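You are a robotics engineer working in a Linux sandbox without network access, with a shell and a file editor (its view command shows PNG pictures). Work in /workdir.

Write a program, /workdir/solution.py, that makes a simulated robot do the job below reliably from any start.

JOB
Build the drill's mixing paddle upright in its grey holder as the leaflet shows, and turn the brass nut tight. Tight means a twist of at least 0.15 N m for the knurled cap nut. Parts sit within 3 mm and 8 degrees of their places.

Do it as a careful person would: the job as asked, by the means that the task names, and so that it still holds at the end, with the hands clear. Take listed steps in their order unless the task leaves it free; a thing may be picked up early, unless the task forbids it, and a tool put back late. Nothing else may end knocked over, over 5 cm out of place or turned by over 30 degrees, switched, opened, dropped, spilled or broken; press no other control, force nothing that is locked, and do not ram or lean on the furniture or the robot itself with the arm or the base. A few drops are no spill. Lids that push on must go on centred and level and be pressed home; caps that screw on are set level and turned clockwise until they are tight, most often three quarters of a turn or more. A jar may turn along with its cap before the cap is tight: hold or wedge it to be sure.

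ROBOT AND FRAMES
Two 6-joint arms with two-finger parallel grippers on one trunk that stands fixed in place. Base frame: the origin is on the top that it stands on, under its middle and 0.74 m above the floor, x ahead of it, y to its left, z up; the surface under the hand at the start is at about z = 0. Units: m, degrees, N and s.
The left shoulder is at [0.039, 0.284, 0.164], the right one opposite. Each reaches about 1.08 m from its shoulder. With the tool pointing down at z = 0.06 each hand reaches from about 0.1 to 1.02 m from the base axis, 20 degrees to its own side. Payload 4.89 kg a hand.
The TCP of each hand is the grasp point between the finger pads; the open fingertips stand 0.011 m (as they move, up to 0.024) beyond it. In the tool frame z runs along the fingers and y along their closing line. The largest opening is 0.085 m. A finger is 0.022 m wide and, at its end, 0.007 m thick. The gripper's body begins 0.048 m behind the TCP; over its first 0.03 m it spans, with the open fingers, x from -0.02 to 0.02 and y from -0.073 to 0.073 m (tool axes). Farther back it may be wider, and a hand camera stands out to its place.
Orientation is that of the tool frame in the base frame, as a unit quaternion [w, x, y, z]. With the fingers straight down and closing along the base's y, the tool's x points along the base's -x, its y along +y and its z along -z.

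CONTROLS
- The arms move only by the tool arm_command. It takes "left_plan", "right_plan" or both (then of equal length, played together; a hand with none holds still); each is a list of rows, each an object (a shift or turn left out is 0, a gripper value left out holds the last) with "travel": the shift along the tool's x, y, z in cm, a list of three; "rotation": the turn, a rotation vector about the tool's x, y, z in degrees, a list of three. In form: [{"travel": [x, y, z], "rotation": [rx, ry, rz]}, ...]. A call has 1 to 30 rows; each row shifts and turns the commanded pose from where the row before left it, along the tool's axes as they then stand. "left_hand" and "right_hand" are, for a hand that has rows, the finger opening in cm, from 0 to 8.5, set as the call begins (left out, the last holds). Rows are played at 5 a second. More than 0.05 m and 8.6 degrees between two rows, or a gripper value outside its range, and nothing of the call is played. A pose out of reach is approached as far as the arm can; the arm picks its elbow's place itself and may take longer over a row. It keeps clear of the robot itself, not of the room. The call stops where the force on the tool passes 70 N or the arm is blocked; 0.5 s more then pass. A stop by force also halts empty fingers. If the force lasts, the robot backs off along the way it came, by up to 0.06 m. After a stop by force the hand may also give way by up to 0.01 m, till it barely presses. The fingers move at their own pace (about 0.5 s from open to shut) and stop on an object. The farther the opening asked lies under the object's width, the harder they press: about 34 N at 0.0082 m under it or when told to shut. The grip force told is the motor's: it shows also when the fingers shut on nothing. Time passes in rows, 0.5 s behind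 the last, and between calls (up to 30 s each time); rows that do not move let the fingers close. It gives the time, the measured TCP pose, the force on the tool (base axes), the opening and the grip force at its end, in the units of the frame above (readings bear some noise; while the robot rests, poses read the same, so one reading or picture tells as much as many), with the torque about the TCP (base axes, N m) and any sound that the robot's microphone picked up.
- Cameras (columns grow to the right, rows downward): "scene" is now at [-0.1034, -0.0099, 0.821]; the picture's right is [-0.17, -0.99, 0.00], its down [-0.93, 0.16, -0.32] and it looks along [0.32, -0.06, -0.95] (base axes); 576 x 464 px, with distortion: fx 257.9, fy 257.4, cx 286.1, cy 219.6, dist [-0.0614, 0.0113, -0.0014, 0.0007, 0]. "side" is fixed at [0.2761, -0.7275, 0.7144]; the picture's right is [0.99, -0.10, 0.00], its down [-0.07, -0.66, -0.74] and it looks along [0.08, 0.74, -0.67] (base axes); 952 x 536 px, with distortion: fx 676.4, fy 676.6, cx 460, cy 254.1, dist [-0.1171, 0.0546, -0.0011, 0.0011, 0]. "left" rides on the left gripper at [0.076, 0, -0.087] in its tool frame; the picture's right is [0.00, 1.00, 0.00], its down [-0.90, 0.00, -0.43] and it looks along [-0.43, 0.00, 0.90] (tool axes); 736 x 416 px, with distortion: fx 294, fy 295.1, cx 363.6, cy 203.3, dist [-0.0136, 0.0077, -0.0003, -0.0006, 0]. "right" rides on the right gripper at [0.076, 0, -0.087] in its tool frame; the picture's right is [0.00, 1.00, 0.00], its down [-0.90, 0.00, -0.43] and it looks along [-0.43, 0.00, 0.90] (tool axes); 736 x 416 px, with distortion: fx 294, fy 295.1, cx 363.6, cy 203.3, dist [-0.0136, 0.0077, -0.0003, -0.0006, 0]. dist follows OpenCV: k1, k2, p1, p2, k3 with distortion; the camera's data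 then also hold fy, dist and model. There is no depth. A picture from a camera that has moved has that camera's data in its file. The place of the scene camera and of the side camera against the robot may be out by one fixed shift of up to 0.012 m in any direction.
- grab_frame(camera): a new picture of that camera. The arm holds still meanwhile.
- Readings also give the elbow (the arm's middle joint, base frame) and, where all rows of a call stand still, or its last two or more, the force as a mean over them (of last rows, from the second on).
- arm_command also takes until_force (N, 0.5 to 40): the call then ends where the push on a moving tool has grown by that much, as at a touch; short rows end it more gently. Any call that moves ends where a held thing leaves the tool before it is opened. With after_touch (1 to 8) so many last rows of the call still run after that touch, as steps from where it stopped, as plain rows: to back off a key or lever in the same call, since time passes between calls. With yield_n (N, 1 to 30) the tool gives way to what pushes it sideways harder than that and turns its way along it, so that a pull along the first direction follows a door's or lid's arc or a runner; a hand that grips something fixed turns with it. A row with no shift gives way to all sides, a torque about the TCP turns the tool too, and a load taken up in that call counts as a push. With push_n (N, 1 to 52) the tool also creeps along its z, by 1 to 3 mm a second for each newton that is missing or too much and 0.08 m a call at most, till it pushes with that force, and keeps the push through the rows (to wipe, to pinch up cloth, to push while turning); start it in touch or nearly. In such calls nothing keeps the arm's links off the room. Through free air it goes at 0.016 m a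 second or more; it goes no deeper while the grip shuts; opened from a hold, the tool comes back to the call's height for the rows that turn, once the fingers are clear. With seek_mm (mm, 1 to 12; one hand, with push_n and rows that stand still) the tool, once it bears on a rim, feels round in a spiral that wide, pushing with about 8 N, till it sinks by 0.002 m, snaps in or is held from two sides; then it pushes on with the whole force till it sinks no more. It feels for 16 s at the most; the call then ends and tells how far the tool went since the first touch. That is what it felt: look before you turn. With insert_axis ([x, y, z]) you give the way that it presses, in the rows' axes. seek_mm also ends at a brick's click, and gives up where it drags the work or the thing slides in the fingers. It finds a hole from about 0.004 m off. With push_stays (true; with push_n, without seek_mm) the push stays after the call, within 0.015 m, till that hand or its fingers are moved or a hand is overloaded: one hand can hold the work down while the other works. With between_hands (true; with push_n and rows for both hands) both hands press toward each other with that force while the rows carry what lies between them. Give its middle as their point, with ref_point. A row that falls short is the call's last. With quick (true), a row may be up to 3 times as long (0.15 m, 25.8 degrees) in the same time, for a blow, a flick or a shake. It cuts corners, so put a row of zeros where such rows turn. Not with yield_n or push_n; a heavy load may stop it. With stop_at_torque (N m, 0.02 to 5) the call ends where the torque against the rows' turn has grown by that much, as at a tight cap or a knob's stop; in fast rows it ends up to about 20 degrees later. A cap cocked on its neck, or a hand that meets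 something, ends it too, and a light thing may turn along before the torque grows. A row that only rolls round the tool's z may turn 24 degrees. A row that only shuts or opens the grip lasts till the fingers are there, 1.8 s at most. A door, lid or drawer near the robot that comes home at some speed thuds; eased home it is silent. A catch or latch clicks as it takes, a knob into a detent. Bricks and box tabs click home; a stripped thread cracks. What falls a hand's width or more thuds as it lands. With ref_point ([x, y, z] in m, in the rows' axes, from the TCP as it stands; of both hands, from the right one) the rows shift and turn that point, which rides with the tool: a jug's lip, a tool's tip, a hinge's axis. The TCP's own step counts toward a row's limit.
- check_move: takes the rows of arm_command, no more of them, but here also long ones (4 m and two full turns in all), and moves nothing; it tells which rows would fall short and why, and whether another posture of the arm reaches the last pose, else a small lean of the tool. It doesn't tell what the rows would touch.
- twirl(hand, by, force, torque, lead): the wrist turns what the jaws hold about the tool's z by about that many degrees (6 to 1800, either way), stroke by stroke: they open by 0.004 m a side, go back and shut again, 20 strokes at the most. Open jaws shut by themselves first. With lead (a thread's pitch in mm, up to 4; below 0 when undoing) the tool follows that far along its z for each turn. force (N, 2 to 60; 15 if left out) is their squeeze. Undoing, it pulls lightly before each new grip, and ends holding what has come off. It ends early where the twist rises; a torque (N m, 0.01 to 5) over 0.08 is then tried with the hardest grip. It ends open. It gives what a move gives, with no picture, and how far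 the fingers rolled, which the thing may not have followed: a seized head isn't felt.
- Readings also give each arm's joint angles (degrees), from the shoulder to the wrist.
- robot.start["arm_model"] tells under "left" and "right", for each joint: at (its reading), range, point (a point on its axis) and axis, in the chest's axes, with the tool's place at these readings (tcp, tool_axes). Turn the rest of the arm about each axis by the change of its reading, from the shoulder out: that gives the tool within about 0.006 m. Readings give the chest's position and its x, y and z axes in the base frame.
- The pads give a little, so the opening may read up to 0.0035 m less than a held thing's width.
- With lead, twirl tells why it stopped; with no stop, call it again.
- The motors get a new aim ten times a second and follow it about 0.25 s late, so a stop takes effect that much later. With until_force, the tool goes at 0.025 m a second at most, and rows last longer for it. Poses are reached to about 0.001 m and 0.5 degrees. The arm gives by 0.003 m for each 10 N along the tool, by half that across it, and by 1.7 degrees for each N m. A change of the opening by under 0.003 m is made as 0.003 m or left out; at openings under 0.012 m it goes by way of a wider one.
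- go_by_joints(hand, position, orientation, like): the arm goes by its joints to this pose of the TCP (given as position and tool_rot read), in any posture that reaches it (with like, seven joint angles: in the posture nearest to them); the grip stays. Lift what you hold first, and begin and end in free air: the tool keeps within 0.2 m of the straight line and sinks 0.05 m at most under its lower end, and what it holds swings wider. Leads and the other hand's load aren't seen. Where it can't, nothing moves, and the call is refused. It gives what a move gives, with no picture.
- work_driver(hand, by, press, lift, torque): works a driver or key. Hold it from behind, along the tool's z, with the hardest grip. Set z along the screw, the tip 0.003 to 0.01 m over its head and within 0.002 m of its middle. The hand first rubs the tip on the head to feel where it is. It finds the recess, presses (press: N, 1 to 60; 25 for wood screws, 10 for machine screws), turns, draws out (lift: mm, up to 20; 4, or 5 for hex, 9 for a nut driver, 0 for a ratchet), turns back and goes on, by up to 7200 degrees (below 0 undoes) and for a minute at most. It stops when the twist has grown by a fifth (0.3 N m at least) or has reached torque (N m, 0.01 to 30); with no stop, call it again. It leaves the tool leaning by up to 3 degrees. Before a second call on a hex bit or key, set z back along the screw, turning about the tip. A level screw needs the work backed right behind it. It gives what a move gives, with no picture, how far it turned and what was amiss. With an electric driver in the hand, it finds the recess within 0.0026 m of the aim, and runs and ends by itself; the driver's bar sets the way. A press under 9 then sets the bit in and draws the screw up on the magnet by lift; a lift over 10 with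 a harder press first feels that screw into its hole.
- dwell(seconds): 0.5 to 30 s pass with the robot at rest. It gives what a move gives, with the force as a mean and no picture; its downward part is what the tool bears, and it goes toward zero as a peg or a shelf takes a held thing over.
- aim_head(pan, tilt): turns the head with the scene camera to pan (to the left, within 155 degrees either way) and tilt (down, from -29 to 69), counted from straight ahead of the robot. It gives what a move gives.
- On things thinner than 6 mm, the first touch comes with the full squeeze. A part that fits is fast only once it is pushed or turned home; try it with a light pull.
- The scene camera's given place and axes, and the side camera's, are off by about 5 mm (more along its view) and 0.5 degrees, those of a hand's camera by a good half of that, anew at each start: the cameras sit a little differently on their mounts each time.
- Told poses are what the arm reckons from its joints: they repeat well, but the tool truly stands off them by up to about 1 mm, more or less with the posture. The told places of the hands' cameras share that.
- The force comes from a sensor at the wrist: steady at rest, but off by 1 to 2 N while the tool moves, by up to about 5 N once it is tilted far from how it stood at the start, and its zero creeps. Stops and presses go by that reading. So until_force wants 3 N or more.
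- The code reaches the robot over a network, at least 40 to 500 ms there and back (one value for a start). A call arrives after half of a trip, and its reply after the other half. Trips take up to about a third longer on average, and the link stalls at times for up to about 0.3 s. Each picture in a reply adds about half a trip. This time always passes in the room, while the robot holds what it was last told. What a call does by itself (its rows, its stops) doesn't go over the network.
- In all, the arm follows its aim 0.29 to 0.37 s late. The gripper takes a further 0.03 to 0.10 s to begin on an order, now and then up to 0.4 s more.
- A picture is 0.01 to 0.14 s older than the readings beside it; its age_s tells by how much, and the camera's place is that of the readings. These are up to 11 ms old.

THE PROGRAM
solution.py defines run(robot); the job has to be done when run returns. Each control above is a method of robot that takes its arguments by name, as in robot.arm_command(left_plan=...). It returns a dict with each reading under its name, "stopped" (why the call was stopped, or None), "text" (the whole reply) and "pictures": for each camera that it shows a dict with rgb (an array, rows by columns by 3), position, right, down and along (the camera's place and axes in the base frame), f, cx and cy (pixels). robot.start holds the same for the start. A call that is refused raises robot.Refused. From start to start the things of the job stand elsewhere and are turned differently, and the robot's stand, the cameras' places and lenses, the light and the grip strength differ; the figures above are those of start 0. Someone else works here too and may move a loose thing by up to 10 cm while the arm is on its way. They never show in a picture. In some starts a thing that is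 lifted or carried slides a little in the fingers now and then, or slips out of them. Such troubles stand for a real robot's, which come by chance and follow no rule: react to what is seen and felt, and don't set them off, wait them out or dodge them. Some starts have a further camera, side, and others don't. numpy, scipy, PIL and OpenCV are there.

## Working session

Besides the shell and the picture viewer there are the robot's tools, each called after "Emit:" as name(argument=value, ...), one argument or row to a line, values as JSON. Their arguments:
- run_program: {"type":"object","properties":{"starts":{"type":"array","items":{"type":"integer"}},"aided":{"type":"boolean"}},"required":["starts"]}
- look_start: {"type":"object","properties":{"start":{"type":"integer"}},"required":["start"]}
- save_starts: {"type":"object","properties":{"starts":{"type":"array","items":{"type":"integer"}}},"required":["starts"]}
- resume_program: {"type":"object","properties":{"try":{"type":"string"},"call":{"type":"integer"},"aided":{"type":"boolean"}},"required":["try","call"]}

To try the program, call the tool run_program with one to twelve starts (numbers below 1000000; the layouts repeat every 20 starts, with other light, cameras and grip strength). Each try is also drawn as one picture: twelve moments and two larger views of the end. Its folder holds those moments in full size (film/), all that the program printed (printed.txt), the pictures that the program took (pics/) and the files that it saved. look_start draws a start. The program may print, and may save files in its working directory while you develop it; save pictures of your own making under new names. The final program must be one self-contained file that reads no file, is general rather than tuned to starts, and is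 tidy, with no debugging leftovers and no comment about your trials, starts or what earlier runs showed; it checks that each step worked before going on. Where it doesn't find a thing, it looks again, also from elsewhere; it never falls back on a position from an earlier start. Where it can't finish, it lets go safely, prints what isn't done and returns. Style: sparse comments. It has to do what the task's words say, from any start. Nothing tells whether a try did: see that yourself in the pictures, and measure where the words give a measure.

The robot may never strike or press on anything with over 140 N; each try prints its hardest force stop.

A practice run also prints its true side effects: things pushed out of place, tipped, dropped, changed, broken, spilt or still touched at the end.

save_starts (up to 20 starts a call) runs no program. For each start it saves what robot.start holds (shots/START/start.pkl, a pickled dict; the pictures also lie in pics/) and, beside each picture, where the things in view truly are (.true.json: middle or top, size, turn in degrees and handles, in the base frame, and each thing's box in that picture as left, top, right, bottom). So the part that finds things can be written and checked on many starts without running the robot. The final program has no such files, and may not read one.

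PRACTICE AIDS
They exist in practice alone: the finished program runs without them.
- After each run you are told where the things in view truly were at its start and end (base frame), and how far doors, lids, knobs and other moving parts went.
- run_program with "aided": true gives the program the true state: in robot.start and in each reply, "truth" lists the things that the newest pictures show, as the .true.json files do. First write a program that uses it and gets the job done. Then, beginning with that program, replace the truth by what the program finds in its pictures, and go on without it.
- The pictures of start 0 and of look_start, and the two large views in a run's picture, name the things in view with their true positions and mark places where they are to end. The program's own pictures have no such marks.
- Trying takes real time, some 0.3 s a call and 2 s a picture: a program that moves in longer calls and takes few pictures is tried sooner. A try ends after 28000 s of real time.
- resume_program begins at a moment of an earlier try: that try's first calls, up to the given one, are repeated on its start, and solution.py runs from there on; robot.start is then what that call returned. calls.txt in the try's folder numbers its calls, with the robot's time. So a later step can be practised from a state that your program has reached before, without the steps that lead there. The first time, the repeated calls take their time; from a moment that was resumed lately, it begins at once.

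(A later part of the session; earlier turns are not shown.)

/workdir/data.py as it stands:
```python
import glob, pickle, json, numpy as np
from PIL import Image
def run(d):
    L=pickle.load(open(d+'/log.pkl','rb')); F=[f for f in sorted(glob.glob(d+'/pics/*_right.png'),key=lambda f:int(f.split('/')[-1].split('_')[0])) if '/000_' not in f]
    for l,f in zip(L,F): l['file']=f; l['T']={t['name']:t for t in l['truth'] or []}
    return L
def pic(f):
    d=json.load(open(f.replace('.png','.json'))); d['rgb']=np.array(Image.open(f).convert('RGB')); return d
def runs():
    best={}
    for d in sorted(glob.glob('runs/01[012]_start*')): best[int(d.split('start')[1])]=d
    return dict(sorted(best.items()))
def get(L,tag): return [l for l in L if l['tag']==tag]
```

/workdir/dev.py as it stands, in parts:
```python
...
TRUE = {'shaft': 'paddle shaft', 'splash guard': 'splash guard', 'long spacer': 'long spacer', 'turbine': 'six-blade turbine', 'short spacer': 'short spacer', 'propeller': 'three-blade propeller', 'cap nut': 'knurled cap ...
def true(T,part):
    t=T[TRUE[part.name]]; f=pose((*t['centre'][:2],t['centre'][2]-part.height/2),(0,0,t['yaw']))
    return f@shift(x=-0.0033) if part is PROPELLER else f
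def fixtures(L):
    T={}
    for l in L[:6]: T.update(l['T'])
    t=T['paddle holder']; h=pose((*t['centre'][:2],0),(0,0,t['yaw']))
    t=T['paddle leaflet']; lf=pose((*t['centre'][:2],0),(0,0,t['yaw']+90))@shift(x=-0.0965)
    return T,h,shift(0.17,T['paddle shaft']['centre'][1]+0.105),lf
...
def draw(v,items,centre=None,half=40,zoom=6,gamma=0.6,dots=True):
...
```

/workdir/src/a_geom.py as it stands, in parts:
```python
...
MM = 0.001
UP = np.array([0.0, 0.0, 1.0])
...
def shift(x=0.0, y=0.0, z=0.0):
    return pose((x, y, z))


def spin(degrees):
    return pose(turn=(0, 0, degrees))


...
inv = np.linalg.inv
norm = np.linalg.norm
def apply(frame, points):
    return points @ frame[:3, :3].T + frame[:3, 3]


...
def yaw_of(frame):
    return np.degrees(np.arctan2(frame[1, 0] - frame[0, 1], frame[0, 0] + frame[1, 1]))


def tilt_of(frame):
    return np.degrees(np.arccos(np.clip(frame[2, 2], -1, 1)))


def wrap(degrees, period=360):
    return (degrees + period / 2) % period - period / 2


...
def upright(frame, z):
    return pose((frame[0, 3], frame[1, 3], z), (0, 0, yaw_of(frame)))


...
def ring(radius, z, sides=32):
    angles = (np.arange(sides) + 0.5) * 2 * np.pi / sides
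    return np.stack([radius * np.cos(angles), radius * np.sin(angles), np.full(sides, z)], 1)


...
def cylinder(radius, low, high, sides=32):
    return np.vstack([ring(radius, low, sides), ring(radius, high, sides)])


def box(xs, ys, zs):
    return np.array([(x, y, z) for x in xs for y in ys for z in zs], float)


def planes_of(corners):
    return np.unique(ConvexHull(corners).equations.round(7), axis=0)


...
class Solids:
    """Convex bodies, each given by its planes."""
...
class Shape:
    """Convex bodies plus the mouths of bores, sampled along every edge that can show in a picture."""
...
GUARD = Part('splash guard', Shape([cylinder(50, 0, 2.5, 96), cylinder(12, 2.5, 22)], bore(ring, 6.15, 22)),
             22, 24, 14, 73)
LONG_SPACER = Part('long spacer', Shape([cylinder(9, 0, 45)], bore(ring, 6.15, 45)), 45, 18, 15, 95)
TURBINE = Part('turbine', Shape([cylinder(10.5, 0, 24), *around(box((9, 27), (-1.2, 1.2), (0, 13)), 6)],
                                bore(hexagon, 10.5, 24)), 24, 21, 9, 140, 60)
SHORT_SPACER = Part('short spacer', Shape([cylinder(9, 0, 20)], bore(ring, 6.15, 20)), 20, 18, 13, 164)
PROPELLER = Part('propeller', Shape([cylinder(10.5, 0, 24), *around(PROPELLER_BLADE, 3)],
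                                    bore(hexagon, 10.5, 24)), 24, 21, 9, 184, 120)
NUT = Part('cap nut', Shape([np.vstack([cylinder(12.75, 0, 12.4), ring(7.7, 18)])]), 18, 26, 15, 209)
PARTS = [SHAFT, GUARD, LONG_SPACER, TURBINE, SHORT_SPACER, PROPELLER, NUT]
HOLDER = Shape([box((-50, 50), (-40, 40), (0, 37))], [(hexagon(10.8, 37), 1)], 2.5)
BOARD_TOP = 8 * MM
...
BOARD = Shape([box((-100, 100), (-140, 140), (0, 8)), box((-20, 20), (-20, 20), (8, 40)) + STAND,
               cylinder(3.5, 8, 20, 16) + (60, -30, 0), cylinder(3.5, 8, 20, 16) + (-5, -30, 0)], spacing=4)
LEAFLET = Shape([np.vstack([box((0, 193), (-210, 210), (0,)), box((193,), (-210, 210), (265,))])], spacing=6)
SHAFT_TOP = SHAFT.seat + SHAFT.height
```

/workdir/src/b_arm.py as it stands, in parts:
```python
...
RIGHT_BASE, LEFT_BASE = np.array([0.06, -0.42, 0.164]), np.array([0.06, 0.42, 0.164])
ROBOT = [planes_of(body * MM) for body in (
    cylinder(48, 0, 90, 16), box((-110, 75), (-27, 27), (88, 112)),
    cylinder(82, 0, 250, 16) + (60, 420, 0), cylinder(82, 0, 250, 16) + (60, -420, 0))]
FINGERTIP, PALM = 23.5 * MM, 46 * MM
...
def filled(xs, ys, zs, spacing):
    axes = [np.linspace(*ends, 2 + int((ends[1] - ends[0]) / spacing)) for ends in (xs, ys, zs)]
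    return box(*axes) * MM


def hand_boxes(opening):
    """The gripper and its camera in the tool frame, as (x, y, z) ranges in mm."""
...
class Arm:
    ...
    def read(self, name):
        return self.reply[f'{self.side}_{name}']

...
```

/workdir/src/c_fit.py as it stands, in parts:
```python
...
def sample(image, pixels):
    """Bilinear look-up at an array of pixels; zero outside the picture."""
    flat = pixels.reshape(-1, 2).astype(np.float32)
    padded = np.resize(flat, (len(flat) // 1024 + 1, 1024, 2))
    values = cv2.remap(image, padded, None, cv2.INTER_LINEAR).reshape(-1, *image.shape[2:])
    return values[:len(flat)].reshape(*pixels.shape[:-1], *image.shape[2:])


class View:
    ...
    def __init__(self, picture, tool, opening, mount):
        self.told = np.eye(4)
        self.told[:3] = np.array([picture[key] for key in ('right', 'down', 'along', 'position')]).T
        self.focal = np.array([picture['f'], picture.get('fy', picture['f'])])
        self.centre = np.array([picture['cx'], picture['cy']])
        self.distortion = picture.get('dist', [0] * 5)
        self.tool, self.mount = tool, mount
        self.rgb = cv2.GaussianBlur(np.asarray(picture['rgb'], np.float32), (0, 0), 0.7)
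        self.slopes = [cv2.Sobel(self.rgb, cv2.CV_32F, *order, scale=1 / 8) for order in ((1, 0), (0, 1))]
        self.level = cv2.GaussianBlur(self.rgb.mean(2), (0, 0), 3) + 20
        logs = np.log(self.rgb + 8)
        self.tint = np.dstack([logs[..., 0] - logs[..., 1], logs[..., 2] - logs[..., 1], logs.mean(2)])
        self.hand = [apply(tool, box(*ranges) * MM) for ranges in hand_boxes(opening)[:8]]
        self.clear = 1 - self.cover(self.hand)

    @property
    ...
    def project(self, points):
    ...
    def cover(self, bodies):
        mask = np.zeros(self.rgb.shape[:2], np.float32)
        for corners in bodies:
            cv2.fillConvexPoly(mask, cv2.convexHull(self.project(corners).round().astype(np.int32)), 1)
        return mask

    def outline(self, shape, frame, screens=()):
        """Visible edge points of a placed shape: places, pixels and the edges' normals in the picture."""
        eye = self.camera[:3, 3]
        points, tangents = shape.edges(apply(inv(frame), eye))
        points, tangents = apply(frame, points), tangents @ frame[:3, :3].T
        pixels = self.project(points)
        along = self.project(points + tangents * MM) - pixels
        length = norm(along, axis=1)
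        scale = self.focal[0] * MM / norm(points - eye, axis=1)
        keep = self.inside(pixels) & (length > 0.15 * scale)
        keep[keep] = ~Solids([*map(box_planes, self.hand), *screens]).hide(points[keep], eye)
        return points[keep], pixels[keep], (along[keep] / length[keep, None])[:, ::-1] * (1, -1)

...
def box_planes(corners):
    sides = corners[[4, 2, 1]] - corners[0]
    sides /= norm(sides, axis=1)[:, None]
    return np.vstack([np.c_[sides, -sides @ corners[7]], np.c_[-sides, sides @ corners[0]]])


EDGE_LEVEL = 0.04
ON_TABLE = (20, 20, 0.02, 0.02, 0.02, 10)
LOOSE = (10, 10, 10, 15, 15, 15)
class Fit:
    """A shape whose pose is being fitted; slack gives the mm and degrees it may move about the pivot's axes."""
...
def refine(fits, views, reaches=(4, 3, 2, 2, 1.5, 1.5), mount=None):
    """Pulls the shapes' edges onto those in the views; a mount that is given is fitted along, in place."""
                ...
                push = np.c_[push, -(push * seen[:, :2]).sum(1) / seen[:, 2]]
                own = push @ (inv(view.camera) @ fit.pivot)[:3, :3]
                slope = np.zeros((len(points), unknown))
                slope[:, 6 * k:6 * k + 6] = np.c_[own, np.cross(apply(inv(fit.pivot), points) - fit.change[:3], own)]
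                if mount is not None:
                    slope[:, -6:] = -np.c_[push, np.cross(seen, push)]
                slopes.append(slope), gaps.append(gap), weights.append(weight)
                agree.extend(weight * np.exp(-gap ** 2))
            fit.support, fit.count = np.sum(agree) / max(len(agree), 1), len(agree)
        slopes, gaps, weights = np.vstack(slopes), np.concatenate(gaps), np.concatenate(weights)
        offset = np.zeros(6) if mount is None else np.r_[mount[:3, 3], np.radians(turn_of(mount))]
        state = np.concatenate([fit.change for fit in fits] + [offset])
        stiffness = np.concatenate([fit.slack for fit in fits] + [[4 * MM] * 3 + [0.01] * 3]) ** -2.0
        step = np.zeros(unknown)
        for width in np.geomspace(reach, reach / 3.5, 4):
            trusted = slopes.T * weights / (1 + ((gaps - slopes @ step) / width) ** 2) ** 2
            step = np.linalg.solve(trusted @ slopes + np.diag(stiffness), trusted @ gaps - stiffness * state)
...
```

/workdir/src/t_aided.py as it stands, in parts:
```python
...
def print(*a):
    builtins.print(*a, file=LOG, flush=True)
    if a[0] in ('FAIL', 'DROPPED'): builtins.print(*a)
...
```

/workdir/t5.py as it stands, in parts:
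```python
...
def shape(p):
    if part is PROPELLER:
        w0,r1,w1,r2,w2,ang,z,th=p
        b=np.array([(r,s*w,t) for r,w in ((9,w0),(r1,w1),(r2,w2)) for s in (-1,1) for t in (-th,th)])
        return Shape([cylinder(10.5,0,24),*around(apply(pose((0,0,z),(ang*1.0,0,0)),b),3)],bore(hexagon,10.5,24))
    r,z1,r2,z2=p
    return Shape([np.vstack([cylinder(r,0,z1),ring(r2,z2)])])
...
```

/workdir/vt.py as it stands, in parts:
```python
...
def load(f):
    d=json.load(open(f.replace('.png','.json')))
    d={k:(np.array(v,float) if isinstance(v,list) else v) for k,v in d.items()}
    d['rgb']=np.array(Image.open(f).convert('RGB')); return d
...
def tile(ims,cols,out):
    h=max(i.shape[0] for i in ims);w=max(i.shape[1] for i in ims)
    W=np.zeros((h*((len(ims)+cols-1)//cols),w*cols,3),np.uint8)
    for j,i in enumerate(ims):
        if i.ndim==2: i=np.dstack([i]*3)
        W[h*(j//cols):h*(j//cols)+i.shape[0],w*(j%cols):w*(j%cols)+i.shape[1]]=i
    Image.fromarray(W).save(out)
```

View /workdir/v/a.png

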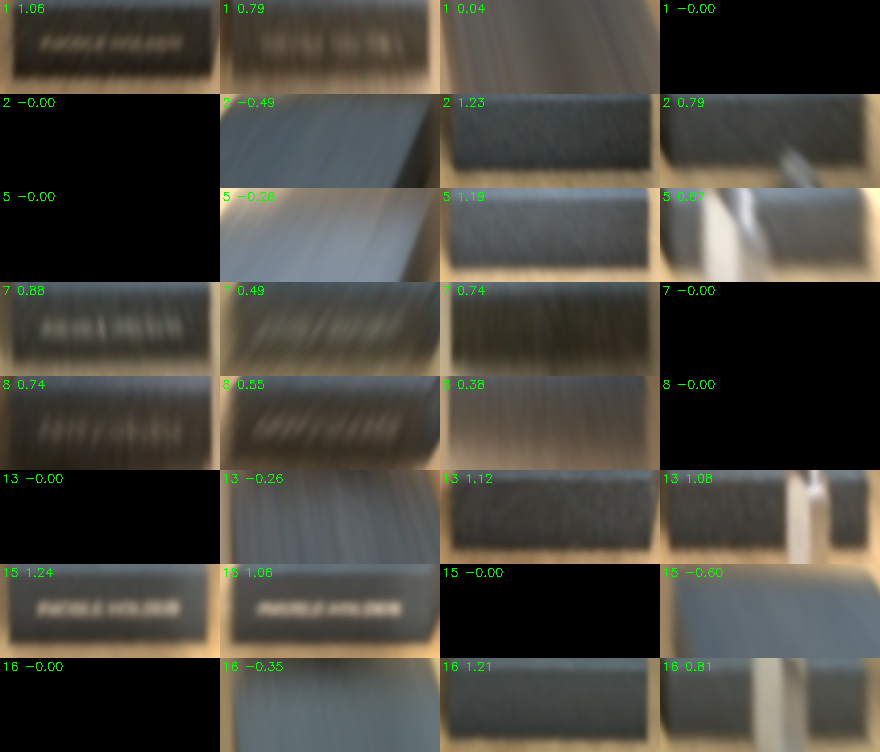

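```bash
cd /workdir && cat > src/d_find.py <<'E'

# ---------------------------------------------------------------- finding things

CELL = 2 * MM
GROUND = np.stack(np.meshgrid(np.arange(-0.1, 0.52, CELL), np.arange(-0.52, 0.56, CELL), indexing='ij'), -1)
COARSE_TO_FINE = (8, 6, 4, 3, 2, 1.5, 1.5)


def ramp(values, zero, one):
    return np.clip((values - zero) / (one - zero), 0, 1).astype(np.float32)


def overhead(views, images, z, hidden=()):
    """The mean of the views' images on the level z, as a map over GROUND."""
    points = np.dstack([GROUND, np.full(GROUND.shape[:2], z)])
    total, count = 0, 0
    for view, image in zip(views, images):
        pixels, clear = view.project(points), view.clear * (1 - view.cover(hidden))
        total, count = total + sample(image * clear, pixels), count + sample(clear, pixels)
    return (total / (count + 0.5)).astype(np.float32)


def usual_tint(views, points):
    tints = [sample(view.tint, view.project(points))[sample(view.clear, view.project(points)) > 0.99]
             for view in views]
    return np.median(np.vstack(tints), 0)


def peaks(scores, count, apart):
    """The highest cells of a map, some way apart."""
    scores = scores.copy()
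    for _ in range(count):
        cell = np.unravel_index(scores.argmax(), scores.shape)
        yield cell
        scores[norm(GROUND - GROUND[cell], axis=2) < apart] = -np.inf


def blob(image, inner, outer):
    return cv2.filter2D(image, -1, inner / inner.sum() - (outer & ~inner) / (outer & ~inner).sum(),
                        borderType=cv2.BORDER_CONSTANT)


def rectangles(image, inner, outer, yaws):
    """Poses at which a map is full in the inner rectangle and empty round it; both are (xs, ys) in mm."""
    span = np.arange(-1, 1.001, CELL / 0.3) * 0.3
    span = span[abs(span) < norm(np.abs(outer).max(1)) * MM]
    cells = box(span, span, (0,)).reshape(len(span), -1, 3)
    scores = []
    for yaw in yaws:
        local = apply(spin(-yaw), cells)[..., :2] / MM
        scores.append(blob(image, *(((local > np.min(r, 1)) & (local < np.max(r, 1))).all(2) for r in (inner, outer))))
    return [shift(*GROUND[cell]) @ spin(yaws[np.argmax([score[cell] for score in scores])])
            for cell in peaks(np.max(scores, 0), 3, 0.04)]


def best_fit(shape, frames, views, slack, reaches=COARSE_TO_FINE):
    return max((refine([Fit(shape, frame, slack)], views, reaches) for frame in frames), key=lambda fit: fit.support)


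def find_fixtures(views):
    """Fits of the parts' board, the holder and the leaflet, which all differ in colour from the table."""
    table = usual_tint(views, filled((0, 330), (-450, 450), (0, 0), 10))
    apart = [ramp(norm(view.tint[..., :2] - table[:2], axis=2), 0.12, 0.25) for view in views]
    low, high = overhead(views, apart, 0.004), overhead(views, apart, 0.025)
    frames = rectangles(low, ((-100, 100), (-140, 140)), ((-115, 115), (-155, 155)), range(0, 180, 3))
    board = best_fit(BOARD, [frame @ spin(turn) for frame in frames[:1] for turn in (0, 180)], views, ON_TABLE)
    frames = rectangles(high, ((-50, 50), (-40, 40)), ((-70, 70), (-60, 60)), range(0, 180, 5))
    holder = best_fit(HOLDER, frames, views, ON_TABLE)
    frames = rectangles(low, ((0, 30), (-210, 210)), ((-20, 30), (-260, 260)), range(-45, 46, 2))
    return board, holder, best_fit(LEAFLET, frames[:1], views, ON_TABLE)
E
cat > t9.py <<'E'
from dev import *
ims=[]
for n,d in data.runs().items():
    L=data.run(d); T,h,b,lf=fixtures(L); mount=np.eye(4); V=[view(l,mount) for l in L[:6]]
    t=time.time(); F=find_fixtures(V); refine(F[:2],V,COARSE_TO_FINE,mount)
    print(n,*['%s %s %.1f s%.2f |'%(k,((inv(w)@f.frame)[:2,3]*1000),wrap(yaw_of(inv(w)@f.frame),p),f.support) for k,w,f,p in zip('BHL',(b,h,lf),F,(360,180,360))],round(time.time()-t,1))
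    if n in (2,15): ims+=[draw(v,[(LEAFLET,F[2].frame)],zoom=1,gamma=.8) for v in (V[1],V[2])]
tile(ims,2,'v/a.png')
E
python3 t9.py
```

```text
1 B [-0.39 -0.74] 0.3 s0.46 | H [0.08 1.01] 0.1 s0.83 | L [-1.04  0.54] -0.0 s0.41 | 2.2
2 B [-1.03 -0.78] 0.1 s0.51 | H [-1.14 -1.04] 0.2 s0.74 | L [2.53 1.59] 0.1 s0.46 | 2.4
3 B [0.13 0.19] -0.0 s0.47 | H [ 0.11 -0.51] 0.4 s0.76 | L [1.17 3.98] -1.3 s0.36 | 2.3
4 B [0.17 0.35] 0.1 s0.46 | H [ 0.13 -0.35] -0.3 s0.78 | L [2.7  4.69] -0.7 s0.37 | 2.1
5 B [0.9  0.53] -0.1 s0.47 | H [0.45 0.33] 0.3 s0.79 | L [1.47 1.6 ] 0.3 s0.64 | 2.1
6 B [ 0.84 -0.38] -0.1 s0.49 | H [0.61 0.41] 0.3 s0.73 | L [-0.27 -0.64] -0.5 s0.53 | 2.1
7 B [0.56 1.13] -0.2 s0.52 | H [0.35 0.08] 0.4 s0.83 | L [-0.08 -2.47] 0.5 s0.60 | 2.2
8 B [0.12 1.43] 0.0 s0.50 | H [ 0.86 -0.48] -0.4 s0.81 | L [4.51 3.04] 0.1 s0.45 | 2.3
9 B [0.28 0.47] 0.0 s0.51 | H [-0.16 -0.51] 0.5 s0.80 | L [1.8  2.49] 0.1 s0.43 | 2.3
10 B [ 0.52 -0.77] -0.0 s0.50 | H [ 0.86 -0.06] 0.5 s0.83 | L [ 2.81 -0.98] -0.6 s0.51 | 2.4
11 B [-0.36  0.46] -0.2 s0.47 | H [ 0.05 -1.02] -0.4 s0.78 | L [-0.01 -2.77] -0.5 s0.56 | 2.3
12 B [ 1.1  -0.38] -0.2 s0.51 | H [0.79 0.34] 0.5 s0.80 | L [1.47 2.71] 0.3 s0.44 | 2.1
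13 B [-0.14 -0.11] 0.1 s0.51 | H [-0.03 -0.19] -0.0 s0.78 | L [-0.21 -1.3 ] 0.2 s0.37 | 2.1
14 B [ 0.94 -0.18] -0.0 s0.51 | H [ 0.49 -0.49] -0.3 s0.84 | L [3.95 3.27] -1.0 s0.42 | 2.2
15 B [0.34 0.94] 0.0 s0.50 | H [-0.96  0.41] 0.1 s0.76 | L [ 1.84 -1.54] 0.6 s0.53 | 2.1
16 B [0.37 1.13] 0.0 s0.50 | H [0.96 0.24] -0.2 s0.82 | L [-0.48  2.75] -0.3 s0.45 | 2.3
```

View /workdir/v/a.png

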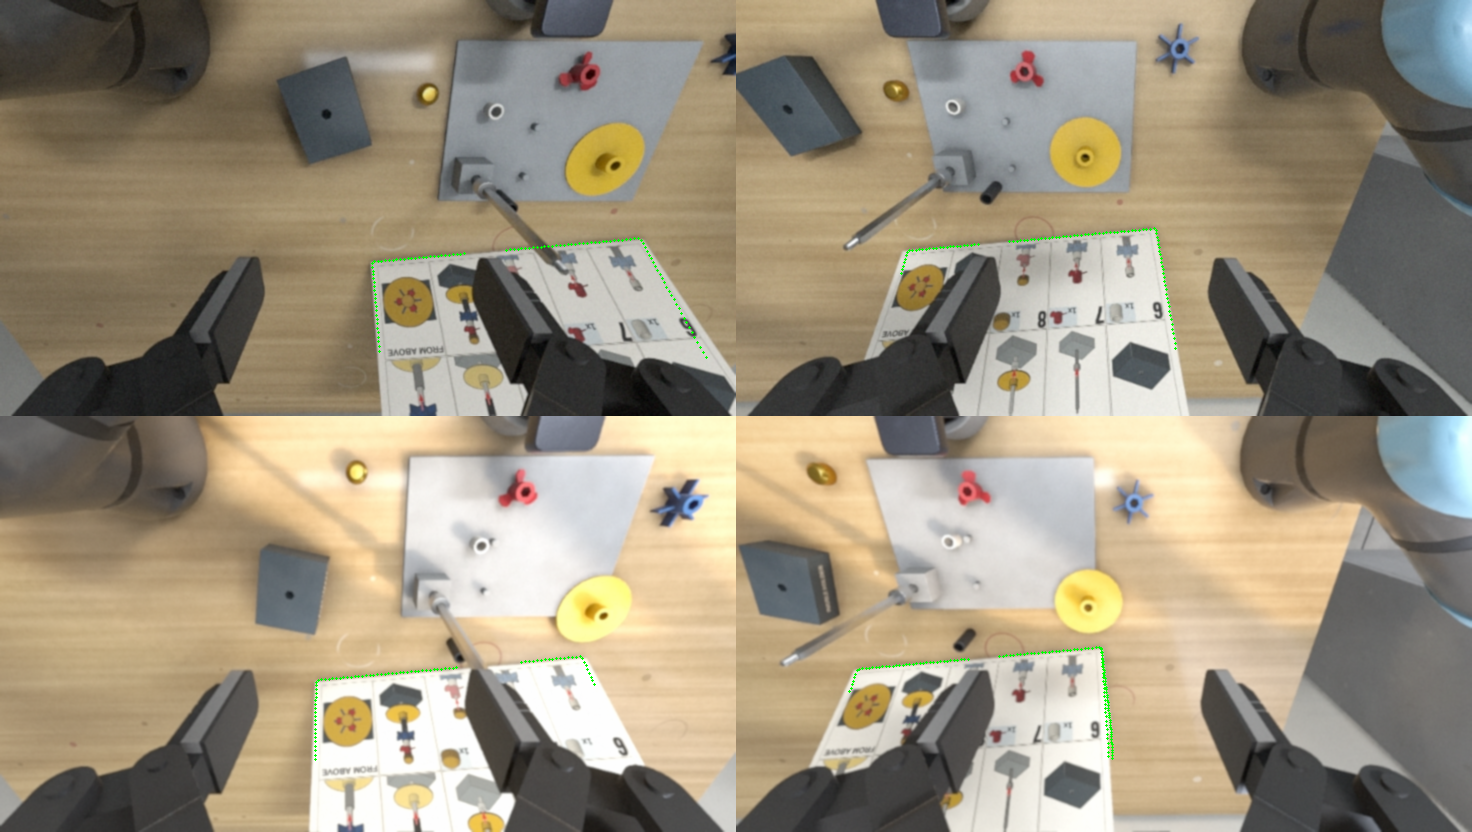

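```bash
cd /workdir && cat > t10.py <<'E'
from dev import *
import pickle
M=pickle.load(open('mounts.pkl','rb'))
D=[]
for n,d in data.runs().items():
    L=data.run(d); T,h,b,lf=fixtures(L); D.append(([view(l,M[n]) for l in L[:6]],lf))
for top in (100,115,125,135,145,155,165,180):
    sh=Shape([np.vstack([box((0, 193), (-210, 210), (0,)), box((top,), (-210, 210), (265,))])], spacing=6)
    F=[refine([Fit(sh,lf,ON_TABLE)],V,COARSE_TO_FINE) for V,lf in D]
    print(top,np.mean([f.support for f in F]).round(3),np.mean([f.change for f in F],0)*1000)
E
python3 t10.py
```

```text
100 0.416 [ 2.18 -0.04  0.    0.   -0.   -3.03]
115 0.437 [ 2.21 -0.21  0.    0.    0.   -1.22]
125 0.449 [ 1.88 -0.28  0.    0.    0.   -0.21]
135 0.461 [ 1.58 -0.16  0.    0.   -0.   -0.69]
145 0.459 [ 1.32  0.07  0.   -0.   -0.    0.37]
155 0.426 [ 1.61  0.41  0.   -0.   -0.01 -1.63]
165 0.411 [ 1.83  0.91  0.   -0.01 -0.   -2.48]
180 0.414 [ 1.93  1.16  0.   -0.01 -0.   -0.85]
```

```bash
cd /workdir && python3 - <<'E'
s=open('src/a_geom.py').read()
s=s.replace("box((193,), (-210, 210), (265,))","box((135,), (-210, 210), (265,))")
open('src/a_geom.py','w').write(s)
s=open('src/c_fit.py').read()
s=s.replace("""        self.hand = [apply(tool, box(*ranges) * MM) for ranges in hand_boxes(opening)[:8]]
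        self.clear = 1 - self.cover(self.hand)
""","""        hand = [apply(tool, box(*ranges) * MM) for ranges in hand_boxes(opening)[:8]]
        self.hand, self.clear = [box_planes(corners) for corners in hand], 1 - self.cover(hand)
""")
s=s.replace("Solids([*map(box_planes, self.hand), *screens])","Solids([*self.hand, *screens])")
open('src/c_fit.py','w').write(s)
E
cat >> src/d_find.py <<'E'


def likeness(part, view, white):
    """How well each pixel has the part's colour; white is the tint of the grey board."""
    red, blue, light = np.moveaxis(view.tint - white, 2, 0)
    neutral = ramp(np.hypot(red, blue), 0.25, 0.15)
    if part in (GUARD, NUT):
        return ramp(blue, -0.45, -0.6) * ramp(red, 0.5, 0.4)
    if part is PROPELLER:
        return ramp(red, 0.3, 0.45) * ramp(blue, -0.5, -0.3)
    if part is TURBINE:
        return ramp(blue - red, 0.15, 0.35)
    if part is LONG_SPACER:
        return ramp(light, -0.55, -0.9) * ramp(np.hypot(red, blue), 0.4, 0.25)
    around = cv2.medianBlur(np.uint8(view.tint[..., 2] * 45), 31) / 45
    return neutral * ramp(abs(view.tint[..., 2] - around), 0.04, 0.12) * ramp(light, -1.1, -0.7)


def sweep(shape, frames, views, reach):
    """Slides each pose about on its level; gives them back at their best places, the best first."""
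    shifts, scored = filled((-reach, reach), (-reach, reach), (0, 0), reach / 6)[::2], []
    for frame in frames:
        hits, count = np.zeros(len(shifts)), 20
        for view in views:
            points, _, normals = view.outline(shape, frame)
            every = slice(None, None, len(points) // 60 + 1)
            pixels = view.project(points[every] + shifts[:, None])
            contrast = (view.contrast(pixels, normals[every]) / (sample(view.level, pixels) + 1)) ** 2
            hits, count = hits + (contrast / (contrast + EDGE_LEVEL ** 2)).sum(1), count + pixels.shape[1]
        scored.append((hits.max() / count, shift(*shifts[hits.argmax()]) @ frame))
    return [frame for _, frame in sorted(scored, key=lambda entry: -entry[0])]


class Finder:
    def __init__(self, board, white):
        self.board, self.white = board, white

    def rested(self, part, frame):
        """The pose lowered onto the table or the board."""
        corners = apply(frame, np.vstack(part.shape.corners))
        on_board = (abs(apply(inv(self.board), corners)[:, :2]) < (0.1, 0.14)).all(1)
        return shift(z=(on_board * BOARD_TOP - corners[:, 2]).max()) @ frame

    def merit(self, part, fit, views):
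        """Edge support times the share of the shape that has the part's colour."""
        covers = [view.cover([apply(fit.frame, corners) for corners in part.shape.corners]) * view.clear
                  for view in views]
        coloured = sum((cover * likeness(part, view, self.white)).sum() for cover, view in zip(covers, views))
        return fit.support * min(1, coloured / (sum(map(np.sum, covers)) + 1) / 0.5)

    def spots(self, part, views, hidden):
        votes = overhead(views, [likeness(part, view, self.white) for view in views], part.height / 2 + 4 * MM, hidden)
        radius = norm(np.vstack(part.shape.corners)[:, :2], axis=1).max()
        span = np.arange(-32, 33) * CELL
        distance = np.hypot(span, span[:, None])
        return [GROUND[cell] for cell in peaks(blob(votes, distance < 0.9 * radius, distance < radius + 0.014), 4, 0.02)]

    def standing(self, part, spot, views):
        yaws = range(0, part.period or 1, 10)
        frames = sweep(part.shape, [self.rested(part, shift(*spot) @ spin(yaw)) for yaw in yaws], views, 8)
        free = best_fit(part.shape, frames[:2], views, LOOSE, (4, 3, 2, 2, 1.5, 1.5))
        level = refine([Fit(part.shape, self.rested(part, upright(free.frame, 0)), ON_TABLE)], views)
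        return level if level.support > 0.9 * free.support else free
E
cat > t11.py <<'E'
from dev import *
import pickle,sys
M=pickle.load(open('mounts.pkl','rb'))
def err(f,T,part):
    t=T[TRUE[part.name]]; c=apply(f,np.array([-0.0033*0,0,part.height/2])); w=true(T,part)
    return '%s yaw %.0f tilt %.0f/%d'%(((apply(f,UP*part.height/2)-apply(w,UP*part.height/2))*1000).round(1),wrap(yaw_of(inv(w)@f),part.period or 1e-3),tilt_of(f),t['tilt'])
for n,d in data.runs().items():
    L=data.run(d); T,h,b,lf=fixtures(L); V=[view(l,M[n]) for l in L[:6]]
    white=usual_tint(V,apply(b,filled((-90,90),(-130,130),(8,8),10))); F=Finder(b,white)
    hidden=[apply(lf,LEAFLET.corners[0]),apply(h,HOLDER.corners[0])]
    for part in PARTS[1:]:
        t=time.time(); R=[]
        for sp in F.spots(part,V,hidden):
            f=F.standing(part,sp,V); R.append((F.merit(part,f,V),f))
        k=int(np.argmax([r[0] for r in R])); f=R[k][1]
        if part is GUARD: hidden.append(apply(f.frame,GUARD.corners[0]));hidden.append(apply(f.frame,GUARD.corners[1]))
        print(n,part.name[:7].ljust(7),k,np.array([r[0] for r in R]),'s%.2f'%f.support,err(f.frame,T,part),round(time.time()-t,1))
E
python3 t11.py
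```

```text
Traceback (most recent call last):
  File "/workdir/t11.py", line 16, in <module>
    if part is GUARD: hidden.append(apply(f.frame,GUARD.corners[0]));hidden.append(apply(f.frame,GUARD.corners[1]))
                                                  ^^^^^^^^^^^^^
AttributeError: 'Part' object has no attribute 'corners'
```

```bash
cd /workdir && sed -i 's/GUARD.corners/GUARD.shape.corners/g' t11.py && python3 t11.py
```

```text
1 splash  2 [0.73 0.73 0.73 0.22] s0.73 [ 0.2  0.  -0. ] yaw -0 tilt 0/0 0.8
1 long sp 0 [0.7  0.11 0.05 0.27] s0.70 [ 0.1 -0.5 -0.5] yaw 0 tilt 0/0 0.5
1 turbine 0 [0.65 0.11 0.08 0.09] s0.65 [ 0.1 -0.1 -0. ] yaw 0 tilt 0/0 1.0
1 short s 0 [0.76 0.33 0.24 0.09] s0.76 [-0.2 -0.3  0. ] yaw -0 tilt 0/0 0.7
1 propell 0 [0.68 0.17 0.17 0.18] s0.68 [-0.4 -0.3  0. ] yaw 1 tilt 0/0 1.3
1 cap nut 0 [0.67 0.13 0.01 0.13] s0.67 [-0.2 -0.3  0. ] yaw -0 tilt 0/0 0.5
2 splash  3 [0.69 0.69 0.16 0.69] s0.69 [-0.8 -0.4  0. ] yaw -0 tilt 0/0 0.7
2 long sp 0 [0.53 0.24 0.14 0.29] s0.53 [-0.5 -0.2 -0.5] yaw 0 tilt 0/0 0.4
2 turbine 2 [0.59 0.09 0.59 0.59] s0.59 [-1.3 -0.5  0. ] yaw 0 tilt 0/0 1.1
2 short s 0 [0.69 0.14 0.11 0.11] s0.69 [-1.3 -0.3  0. ] yaw 0 tilt 0/0 0.6
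2 propell 0 [0.64 0.24 0.22 0.19] s0.64 [-0.9 -0.9  0. ] yaw -0 tilt 0/0 1.2
2 cap nut 0 [0.63 0.17 0.   0.  ] s0.63 [-1.5  0.1  0. ] yaw -0 tilt 0/0 0.4
3 splash  0 [0.69 0.69 0.3  0.69] s0.69 [0.5 0.3 0.6] yaw -0 tilt 8/7 0.7
3 long sp 0 [0.66 0.41 0.22 0.09] s0.66 [ 0.1  0.1 -0.5] yaw 0 tilt 0/0 0.4
3 turbine 0 [0.64 0.08 0.64 0.64] s0.64 [-0.4  0.5  0. ] yaw 0 tilt 0/0 1.1
3 short s 0 [0.73 0.1  0.09 0.59] s0.73 [-0.4  0.3  0. ] yaw 0 tilt 0/0 0.6
3 propell 0 [0.65 0.17 0.17 0.23] s0.65 [-0.1 -0.2  0. ] yaw 0 tilt 0/0 1.2
3 cap nut 0 [0.67 0.14 0.14 0.14] s0.67 [-0.6 -0.3  0. ] yaw 0 tilt 0/0 0.5
4 splash  0 [0.63 0.63 0.62 0.62] s0.63 [0.  1.1 0. ] yaw -0 tilt 0/0 0.8
4 long sp 2 [0.63 0.04 0.65 0.1 ] s0.65 [-246.9  391.9   -9.5] yaw -0 tilt 19/0 0.4
4 turbine 2 [0.58 0.08 0.58 0.02] s0.58 [-0.4  0.2  0. ] yaw 0 tilt 0/0 1.1
4 short s 0 [0.66 0.48 0.09 0.04] s0.66 [-0.4  0.5  0. ] yaw 0 tilt 0/0 0.6
4 propell 0 [0.65 0.16 0.18 0.2 ] s0.65 [0.4 0.3 0. ] yaw -0 tilt 0/0 1.2
4 cap nut 0 [0.67 0.11 0.08 0.11] s0.67 [-0.1  0.6  0. ] yaw -0 tilt 0/0 0.5
5 splash  1 [0.68 0.69 0.27 0.68] s0.69 [0.5 0.6 0. ] yaw 0 tilt 0/0 0.7
5 long sp 0 [0.59 0.08 0.49 0.24] s0.59 [ 0.5  0.2 -0.5] yaw -0 tilt 0/0 0.4
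5 turbine 0 [0.51 0.09 0.51 0.09] s0.57 [0.  0.3 0. ] yaw 0 tilt 0/0 1.1
5 short s 1 [0.2  0.65 0.09 0.32] s0.65 [-0.2  0.5 -0. ] yaw -0 tilt 0/0 0.6
5 propell 0 [0.63 0.14 0.25 0.19] s0.63 [0.5 0.5 0. ] yaw 1 tilt 0/0 1.2
5 cap nut 0 [0.7  0.12 0.14 0.16] s0.70 [0.1 0.9 0. ] yaw -0 tilt 0/0 0.4
6 splash  1 [0.68 0.68 0.26 0.46] s0.68 [ 1.  -0.7  0.3] yaw -0 tilt 9/9 0.7
6 long sp 0 [0.59 0.07 0.02 0.22] s0.59 [ 0.9 -0.5 -0.5] yaw 0 tilt 0/0 0.5
6 turbine 0 [0.65 0.1  0.17 0.43] s0.65 [ 0.9 -0.3  0.5] yaw -0 tilt 13/13 1.2
6 short s 0 [0.69 0.11 0.08 0.2 ] s0.69 [ 0.2 -0.3  0. ] yaw -0 tilt 0/0 0.6
6 propell 0 [0.7  0.25 0.22 0.22] s0.70 [ 0.5 -0.6  0. ] yaw 0 tilt 0/0 1.2
6 cap nut 0 [0.62 0.17 0.12 0.16] s0.62 [ 0.2 -1.1  0. ] yaw -0 tilt 0/0 0.5
7 splash  1 [0.72 0.72 0.72 0.72] s0.72 [0.2 1.2 0. ] yaw -0 tilt 0/0 0.7
7 long sp 0 [0.65 0.23 0.25 0.51] s0.65 [ 0.3  0.3 -0.5] yaw -0 tilt 0/0 0.4
7 turbine 0 [0.63 0.46 0.63 0.12] s0.63 [0.1 0.9 0.9] yaw 0 tilt 10/11 1.2
7 short s 3 [0.1  0.74 0.17 0.78] s0.78 [-266.8 -643.   -10. ] yaw 0 tilt 28/0 0.6
7 propell 0 [0.67 0.28 0.33 0.27] s0.67 [-0.1  0.6  0. ] yaw 0 tilt 0/0 1.2
7 cap nut 0 [0.69 0.15 0.17 0.04] s0.69 [-0.   0.9  0. ] yaw 0 tilt 0/0 0.5
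8 splash  2 [0.6  0.6  0.61 0.6 ] s0.61 [-0.1  2.2  0. ] yaw 0 tilt 0/0 0.8
8 long sp 0 [0.64 0.06 0.16 0.44] s0.64 [ 0.2  0.8 -0.5] yaw -0 tilt 0/0 0.4
8 turbine 0 [0.63 0.07 0.42 0.18] s0.63 [0.6 0.8 2.6] yaw 0 tilt 13/13 1.1
8 short s 0 [0.71 0.1  0.11 0.24] s0.71 [-0.3  1.1  0. ] yaw 0 tilt 0/0 0.6
8 propell 0 [0.61 0.17 0.2  0.18] s0.61 [0.1 0.5 0. ] yaw 0 tilt 0/0 1.2
8 cap nut 0 [0.68 0.14 0.15 0.12] s0.68 [-0.3  1.   0. ] yaw -0 tilt 0/0 0.5
9 splash  2 [0.75 0.75 0.75 0.75] s0.75 [0.3 0.9 0. ] yaw 0 tilt 0/0 0.8
9 long sp 0 [0.69 0.07 0.24 0.29] s0.69 [ 0.3  0.1 -0.5] yaw 0 tilt 0/0 0.4
9 turbine 0 [0.68 0.09 0.25 0.33] s0.68 [ 0.4 -0.8  1.5] yaw -0 tilt 11/12 1.1
9 short s 3 [0.16 0.35 0.07 0.76] s0.76 [-0.1  0.3  0. ] yaw 0 tilt 0/0 0.6
9 propell 0 [0.68 0.24 0.2  0.17] s0.68 [ 0.2 -0.1  0. ] yaw 0 tilt 0/0 1.2
9 cap nut 0 [0.67 0.12 0.14 0.15] s0.67 [0.2 0.6 0. ] yaw 0 tilt 0/0 0.5
10 splash  2 [0.77 0.77 0.77 0.77] s0.77 [ 0.3 -0.2  0. ] yaw 0 tilt 0/0 0.8
10 long sp 0 [0.73 0.17 0.04 0.23] s0.73 [ 0.1 -0.3 -0.5] yaw -0 tilt 0/0 0.4
10 turbine 0 [0.65 0.09 0.3  0.09] s0.65 [-0.1  0.1  0. ] yaw -0 tilt 0/0 1.2
10 short s 0 [0.72 0.1  0.27 0.1 ] s0.72 [-0.1 -0.3  0. ] yaw -0 tilt 0/0 0.7
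10 propell 0 [0.7  0.25 0.26 0.22] s0.70 [ 0.  -0.5  0. ] yaw -0 tilt 0/0 1.3
10 cap nut 0 [0.75 0.15 0.04 0.02] s0.75 [-0.2 -0.2  0. ] yaw -0 tilt 0/0 0.5
11 splash  0 [0.7 0.7 0.7 0.7] s0.70 [-0.6  0.8  0. ] yaw -0 tilt 0/0 0.8
11 long sp 0 [0.57 0.06 0.49 0.25] s0.57 [-0.4 -0.  -0.5] yaw 0 tilt 0/0 0.5
11 turbine 0 [0.63 0.09 0.38 0.4 ] s0.63 [-0.4  0.3  1.1] yaw 0 tilt 12/13 1.2
11 short s 0 [0.68 0.09 0.13 0.34] s0.68 [-1.2  0.5  0. ] yaw -0 tilt 0/0 0.6
11 propell 0 [0.64 0.17 0.2  0.17] s0.64 [-1.1  0.7  0. ] yaw 1 tilt 0/0 1.2
11 cap nut 0 [0.72 0.14 0.16 0.11] s0.72 [-1.3  0.2  2.1] yaw -0 tilt 1/0 0.5
12 splash  0 [0.73 0.72 0.73 0.25] s0.73 [ 0.7 -0.2  0. ] yaw 0 tilt 0/0 0.8
12 long sp 0 [0.7  0.15 0.42 0.23] s0.70 [ 0.5 -0.6 -0.5] yaw -0 tilt 0/0 0.4
12 turbine 0 [0.69 0.09 0.21 0.17] s0.69 [ 0.4 -0.1  0. ] yaw -0 tilt 0/0 1.2
12 short s 1 [0.16 0.76 0.09 0.09] s0.76 [ 0.4 -0.7  0. ] yaw -0 tilt 0/0 0.6
12 propell 0 [0.72 0.27 0.19 0.22] s0.72 [ 0.4 -0.5  0. ] yaw 0 tilt 0/0 1.3
12 cap nut 0 [0.74 0.14 0.18 0.17] s0.74 [ 0.5 -0.3  0. ] yaw -0 tilt 0/0 0.5
13 splash  2 [0.62 0.62 0.62 0.2 ] s0.62 [0.1 0.3 0. ] yaw 0 tilt 0/0 0.8
13 long sp 0 [0.64 0.27 0.38 0.16] s0.64 [ 0.1 -0.  -0.5] yaw 0 tilt 0/0 0.5
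13 turbine 0 [0.47 0.11 0.1  0.47] s0.61 [0.3 0.2 0. ] yaw 0 tilt 0/0 1.1
13 short s 0 [0.62 0.14 0.08 0.21] s0.62 [-0.1 -0.2  0. ] yaw -0 tilt 0/0 0.7
13 propell 0 [0.64 0.24 0.21 0.19] s0.64 [-0.1 -0.2  0. ] yaw -0 tilt 0/0 1.3
13 cap nut 0 [0.7  0.01 0.01 0.01] s0.70 [-0.4  0.4  0. ] yaw 0 tilt 0/0 0.4
14 splash  1 [0.73 0.73 0.73 0.26] s0.73 [0.4 0.5 0. ] yaw -0 tilt 0/0 0.8
14 long sp 0 [0.65 0.04 0.03 0.02] s0.65 [ 0.5 -0.  -0.5] yaw 0 tilt 0/0 0.4
14 turbine 0 [0.7  0.08 0.16 0.16] s0.70 [0.1 0.3 0. ] yaw -0 tilt 0/0 1.2
14 short s 0 [0.78 0.14 0.12 0.21] s0.78 [0.3 0.1 0. ] yaw -0 tilt 0/0 0.6
14 propell 1 [0.72 0.72 0.25 0.25] s0.72 [-0.  -0.2  0. ] yaw 1 tilt 0/0 1.1
14 cap nut 0 [0.69 0.11 0.14 0.02] s0.69 [0.4 0.2 0. ] yaw 0 tilt 0/0 0.4
15 splash  2 [0.62 0.63 0.63 0.63] s0.63 [0.3 0.8 0. ] yaw 0 tilt 0/0 0.7
15 long sp 0 [0.59 0.02 0.2  0.3 ] s0.59 [ 0.1  1.  -0.5] yaw 0 tilt 0/0 0.4
15 turbine 0 [0.55 0.08 0.55 0.04] s0.55 [-0.4  0.2  0. ] yaw 0 tilt 0/0 1.0
15 short s 2 [0.12 0.15 0.22 0.17] s0.22 [-249.  -383.7  -10.4] yaw 0 tilt 9/0 0.6
15 propell 0 [0.7  0.25 0.22 0.18] s0.70 [-0.6  0.2  0. ] yaw 1 tilt 0/0 1.1
15 cap nut 3 [0.63 0.02 0.13 0.64] s0.64 [-0.  -1.2  0. ] yaw -0 tilt 0/0 0.4
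16 splash  1 [0.62 0.64 0.36 0.45] s0.64 [1.1 1.4 0.3] yaw 0 tilt 8/8 0.7
16 long sp 0 [0.58 0.1  0.18 0.03] s0.58 [ 0.5  0.7 -0.5] yaw -0 tilt 0/0 0.4
16 turbine 0 [0.57 0.09 0.38 0.27] s0.57 [0.2 1.  1.4] yaw -1 tilt 14/14 1.1
16 short s 3 [0.13 0.12 0.14 0.32] s0.32 [-150.4 -361.1    0. ] yaw 0 tilt 0/0 0.6
16 propell 0 [0.58 0.16 0.31 0.22] s0.58 [0.4 0.6 0. ] yaw -0 tilt 0/0 1.1
16 cap nut 0 [0.69 0.1  0.13 0.14] s0.69 [0.1 0.9 0. ] yaw 0 tilt 0/0 0.4
```

```bash
cd /workdir && python3 - <<'E'
s=open('src/c_fit.py').read()
s=s.replace("np.sum(agree) / max(len(agree), 1), len(agree)","np.sum(agree) / (len(agree) + 10), len(agree)")
open('src/c_fit.py','w').write(s)
s=open('src/b_arm.py').read()
s=s.replace("""ROBOT = [planes_of(body * MM) for body in (
    cylinder(48, 0, 90, 16), box((-110, 75), (-27, 27), (88, 112)),
    cylinder(82, 0, 250, 16) + (60, 420, 0), cylinder(82, 0, 250, 16) + (60, -420, 0))]""",
"""ROBOT = Shape([cylinder(48, 0, 90, 16), box((-110, 75), (-27, 27), (88, 112)),
               np.vstack([ring(22, 110, 8), ring(22, 800, 8) - (160, 0, 0)]),
               cylinder(82, 0, 250, 16) + (60, 420, 0), cylinder(82, 0, 250, 16) + (60, -420, 0)], spacing=100)""")
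open('src/b_arm.py','w').write(s)
s=open('src/d_find.py').read()
s=s.replace("np.arange(-0.1, 0.52, CELL), np.arange(-0.52, 0.56, CELL)","np.arange(-0.05, 0.52, CELL), np.arange(-0.5, 0.5, CELL)")
s=s.replace("distance < radius + 0.014), 4, 0.02)]","distance < radius + 0.014), 8, 0.02)]")
open('src/d_find.py','w').write(s)
E
cat > t11.py <<'E'
from dev import *
import pickle,sys
M=pickle.load(open('mounts.pkl','rb'))
for n,d in data.runs().items():
    L=data.run(d); T,h,b,lf=fixtures(L); V=[view(l,M[n]) for l in L[:6]]
    white=usual_tint(V,apply(b,filled((-90,90),(-130,130),(8,8),10))); F=Finder(b,white)
    hidden=[apply(lf,LEAFLET.corners[0]),apply(h,HOLDER.corners[0]),apply(b,BOARD.corners[1])]+ROBOT.corners
    out=[]
    for part in (GUARD,TURBINE,PROPELLER,NUT,LONG_SPACER,SHORT_SPACER):
        t=time.time(); R=[]; w=true(T,part)
        for sp in F.spots(part,V,hidden):
            f=F.standing(part,sp,V); R.append((F.merit(part,f,V),f,norm(f.frame[:2,3]-w[:2,3])<0.006))
            if part in (GUARD,TURBINE,PROPELLER) and R[-1][0]>0.4: break
        k=int(np.argmax([r[0] for r in R])); f=R[k][1]
        hidden+=[apply(f.frame,c) for c in part.shape.corners]
        ok=[i for i,r in enumerate(R) if r[2]]
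        out.append('%s #%s %.2f/%.2f'%(part.name[:5],ok[0] if ok else 'MISS',max([r[0] for r in R if r[2]]+[0]),max([r[0] for r in R if not r[2]]+[0])))
    print(n,' | '.join(out))
E
python3 t11.py
```

```text
1 splas #0 0.73/0.00 | turbi #0 0.65/0.00 | prope #0 0.68/0.00 | cap n #0 0.67/0.13 | long  #0 0.69/0.23 | short #1 0.75/0.30
2 splas #0 0.69/0.00 | turbi #0 0.58/0.00 | prope #0 0.63/0.00 | cap n #0 0.62/0.00 | long  #0 0.52/0.24 | short #0 0.68/0.22
3 splas #0 0.69/0.00 | turbi #0 0.63/0.00 | prope #0 0.64/0.00 | cap n #0 0.66/0.14 | long  #0 0.65/0.21 | short #0 0.71/0.25
4 splas #0 0.62/0.00 | turbi #0 0.58/0.00 | prope #0 0.65/0.00 | cap n #0 0.66/0.12 | long  #0 0.62/0.20 | short #0 0.65/0.21
5 splas #0 0.68/0.00 | turbi #0 0.51/0.00 | prope #0 0.63/0.00 | cap n #0 0.69/0.16 | long  #0 0.59/0.20 | short #1 0.63/0.20
6 splas #0 0.68/0.00 | turbi #0 0.65/0.00 | prope #0 0.69/0.00 | cap n #0 0.61/0.17 | long  #0 0.58/0.20 | short #0 0.68/0.20
7 splas #0 0.72/0.00 | turbi #0 0.63/0.00 | prope #0 0.67/0.00 | cap n #0 0.68/0.16 | long  #0 0.64/0.14 | short #1 0.72/0.21
8 splas #0 0.60/0.00 | turbi #0 0.63/0.00 | prope #0 0.60/0.00 | cap n #0 0.67/0.17 | long  #0 0.63/0.23 | short #1 0.70/0.24
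9 splas #0 0.74/0.00 | turbi #0 0.68/0.00 | prope #0 0.68/0.00 | cap n #0 0.66/0.14 | long  #0 0.68/0.19 | short #3 0.74/0.23
10 splas #0 0.77/0.00 | turbi #0 0.65/0.00 | prope #0 0.69/0.00 | cap n #0 0.74/0.16 | long  #0 0.72/0.20 | short #1 0.71/0.27
11 splas #0 0.69/0.00 | turbi #0 0.62/0.00 | prope #0 0.64/0.00 | cap n #0 0.71/0.16 | long  #0 0.56/0.20 | short #0 0.67/0.28
12 splas #0 0.72/0.00 | turbi #0 0.68/0.00 | prope #0 0.72/0.00 | cap n #0 0.73/0.18 | long  #0 0.69/0.23 | short #1 0.74/0.25
13 splas #0 0.62/0.00 | turbi #0 0.47/0.00 | prope #0 0.64/0.00 | cap n #0 0.69/0.01 | long  #0 0.63/0.19 | short #0 0.61/0.28
14 splas #0 0.73/0.00 | turbi #0 0.69/0.00 | prope #0 0.71/0.00 | cap n #0 0.68/0.15 | long  #0 0.64/0.25 | short #0 0.77/0.24
15 splas #0 0.62/0.00 | turbi #0 0.55/0.00 | prope #0 0.70/0.00 | cap n #0 0.63/0.12 | long  #0 0.58/0.21 | short #6 0.57/0.20
16 splas #0 0.61/0.00 | turbi #0 0.57/0.00 | prope #0 0.57/0.00 | cap n #0 0.68/0.13 | long  #0 0.58/0.19 | short #4 0.65/0.22
```

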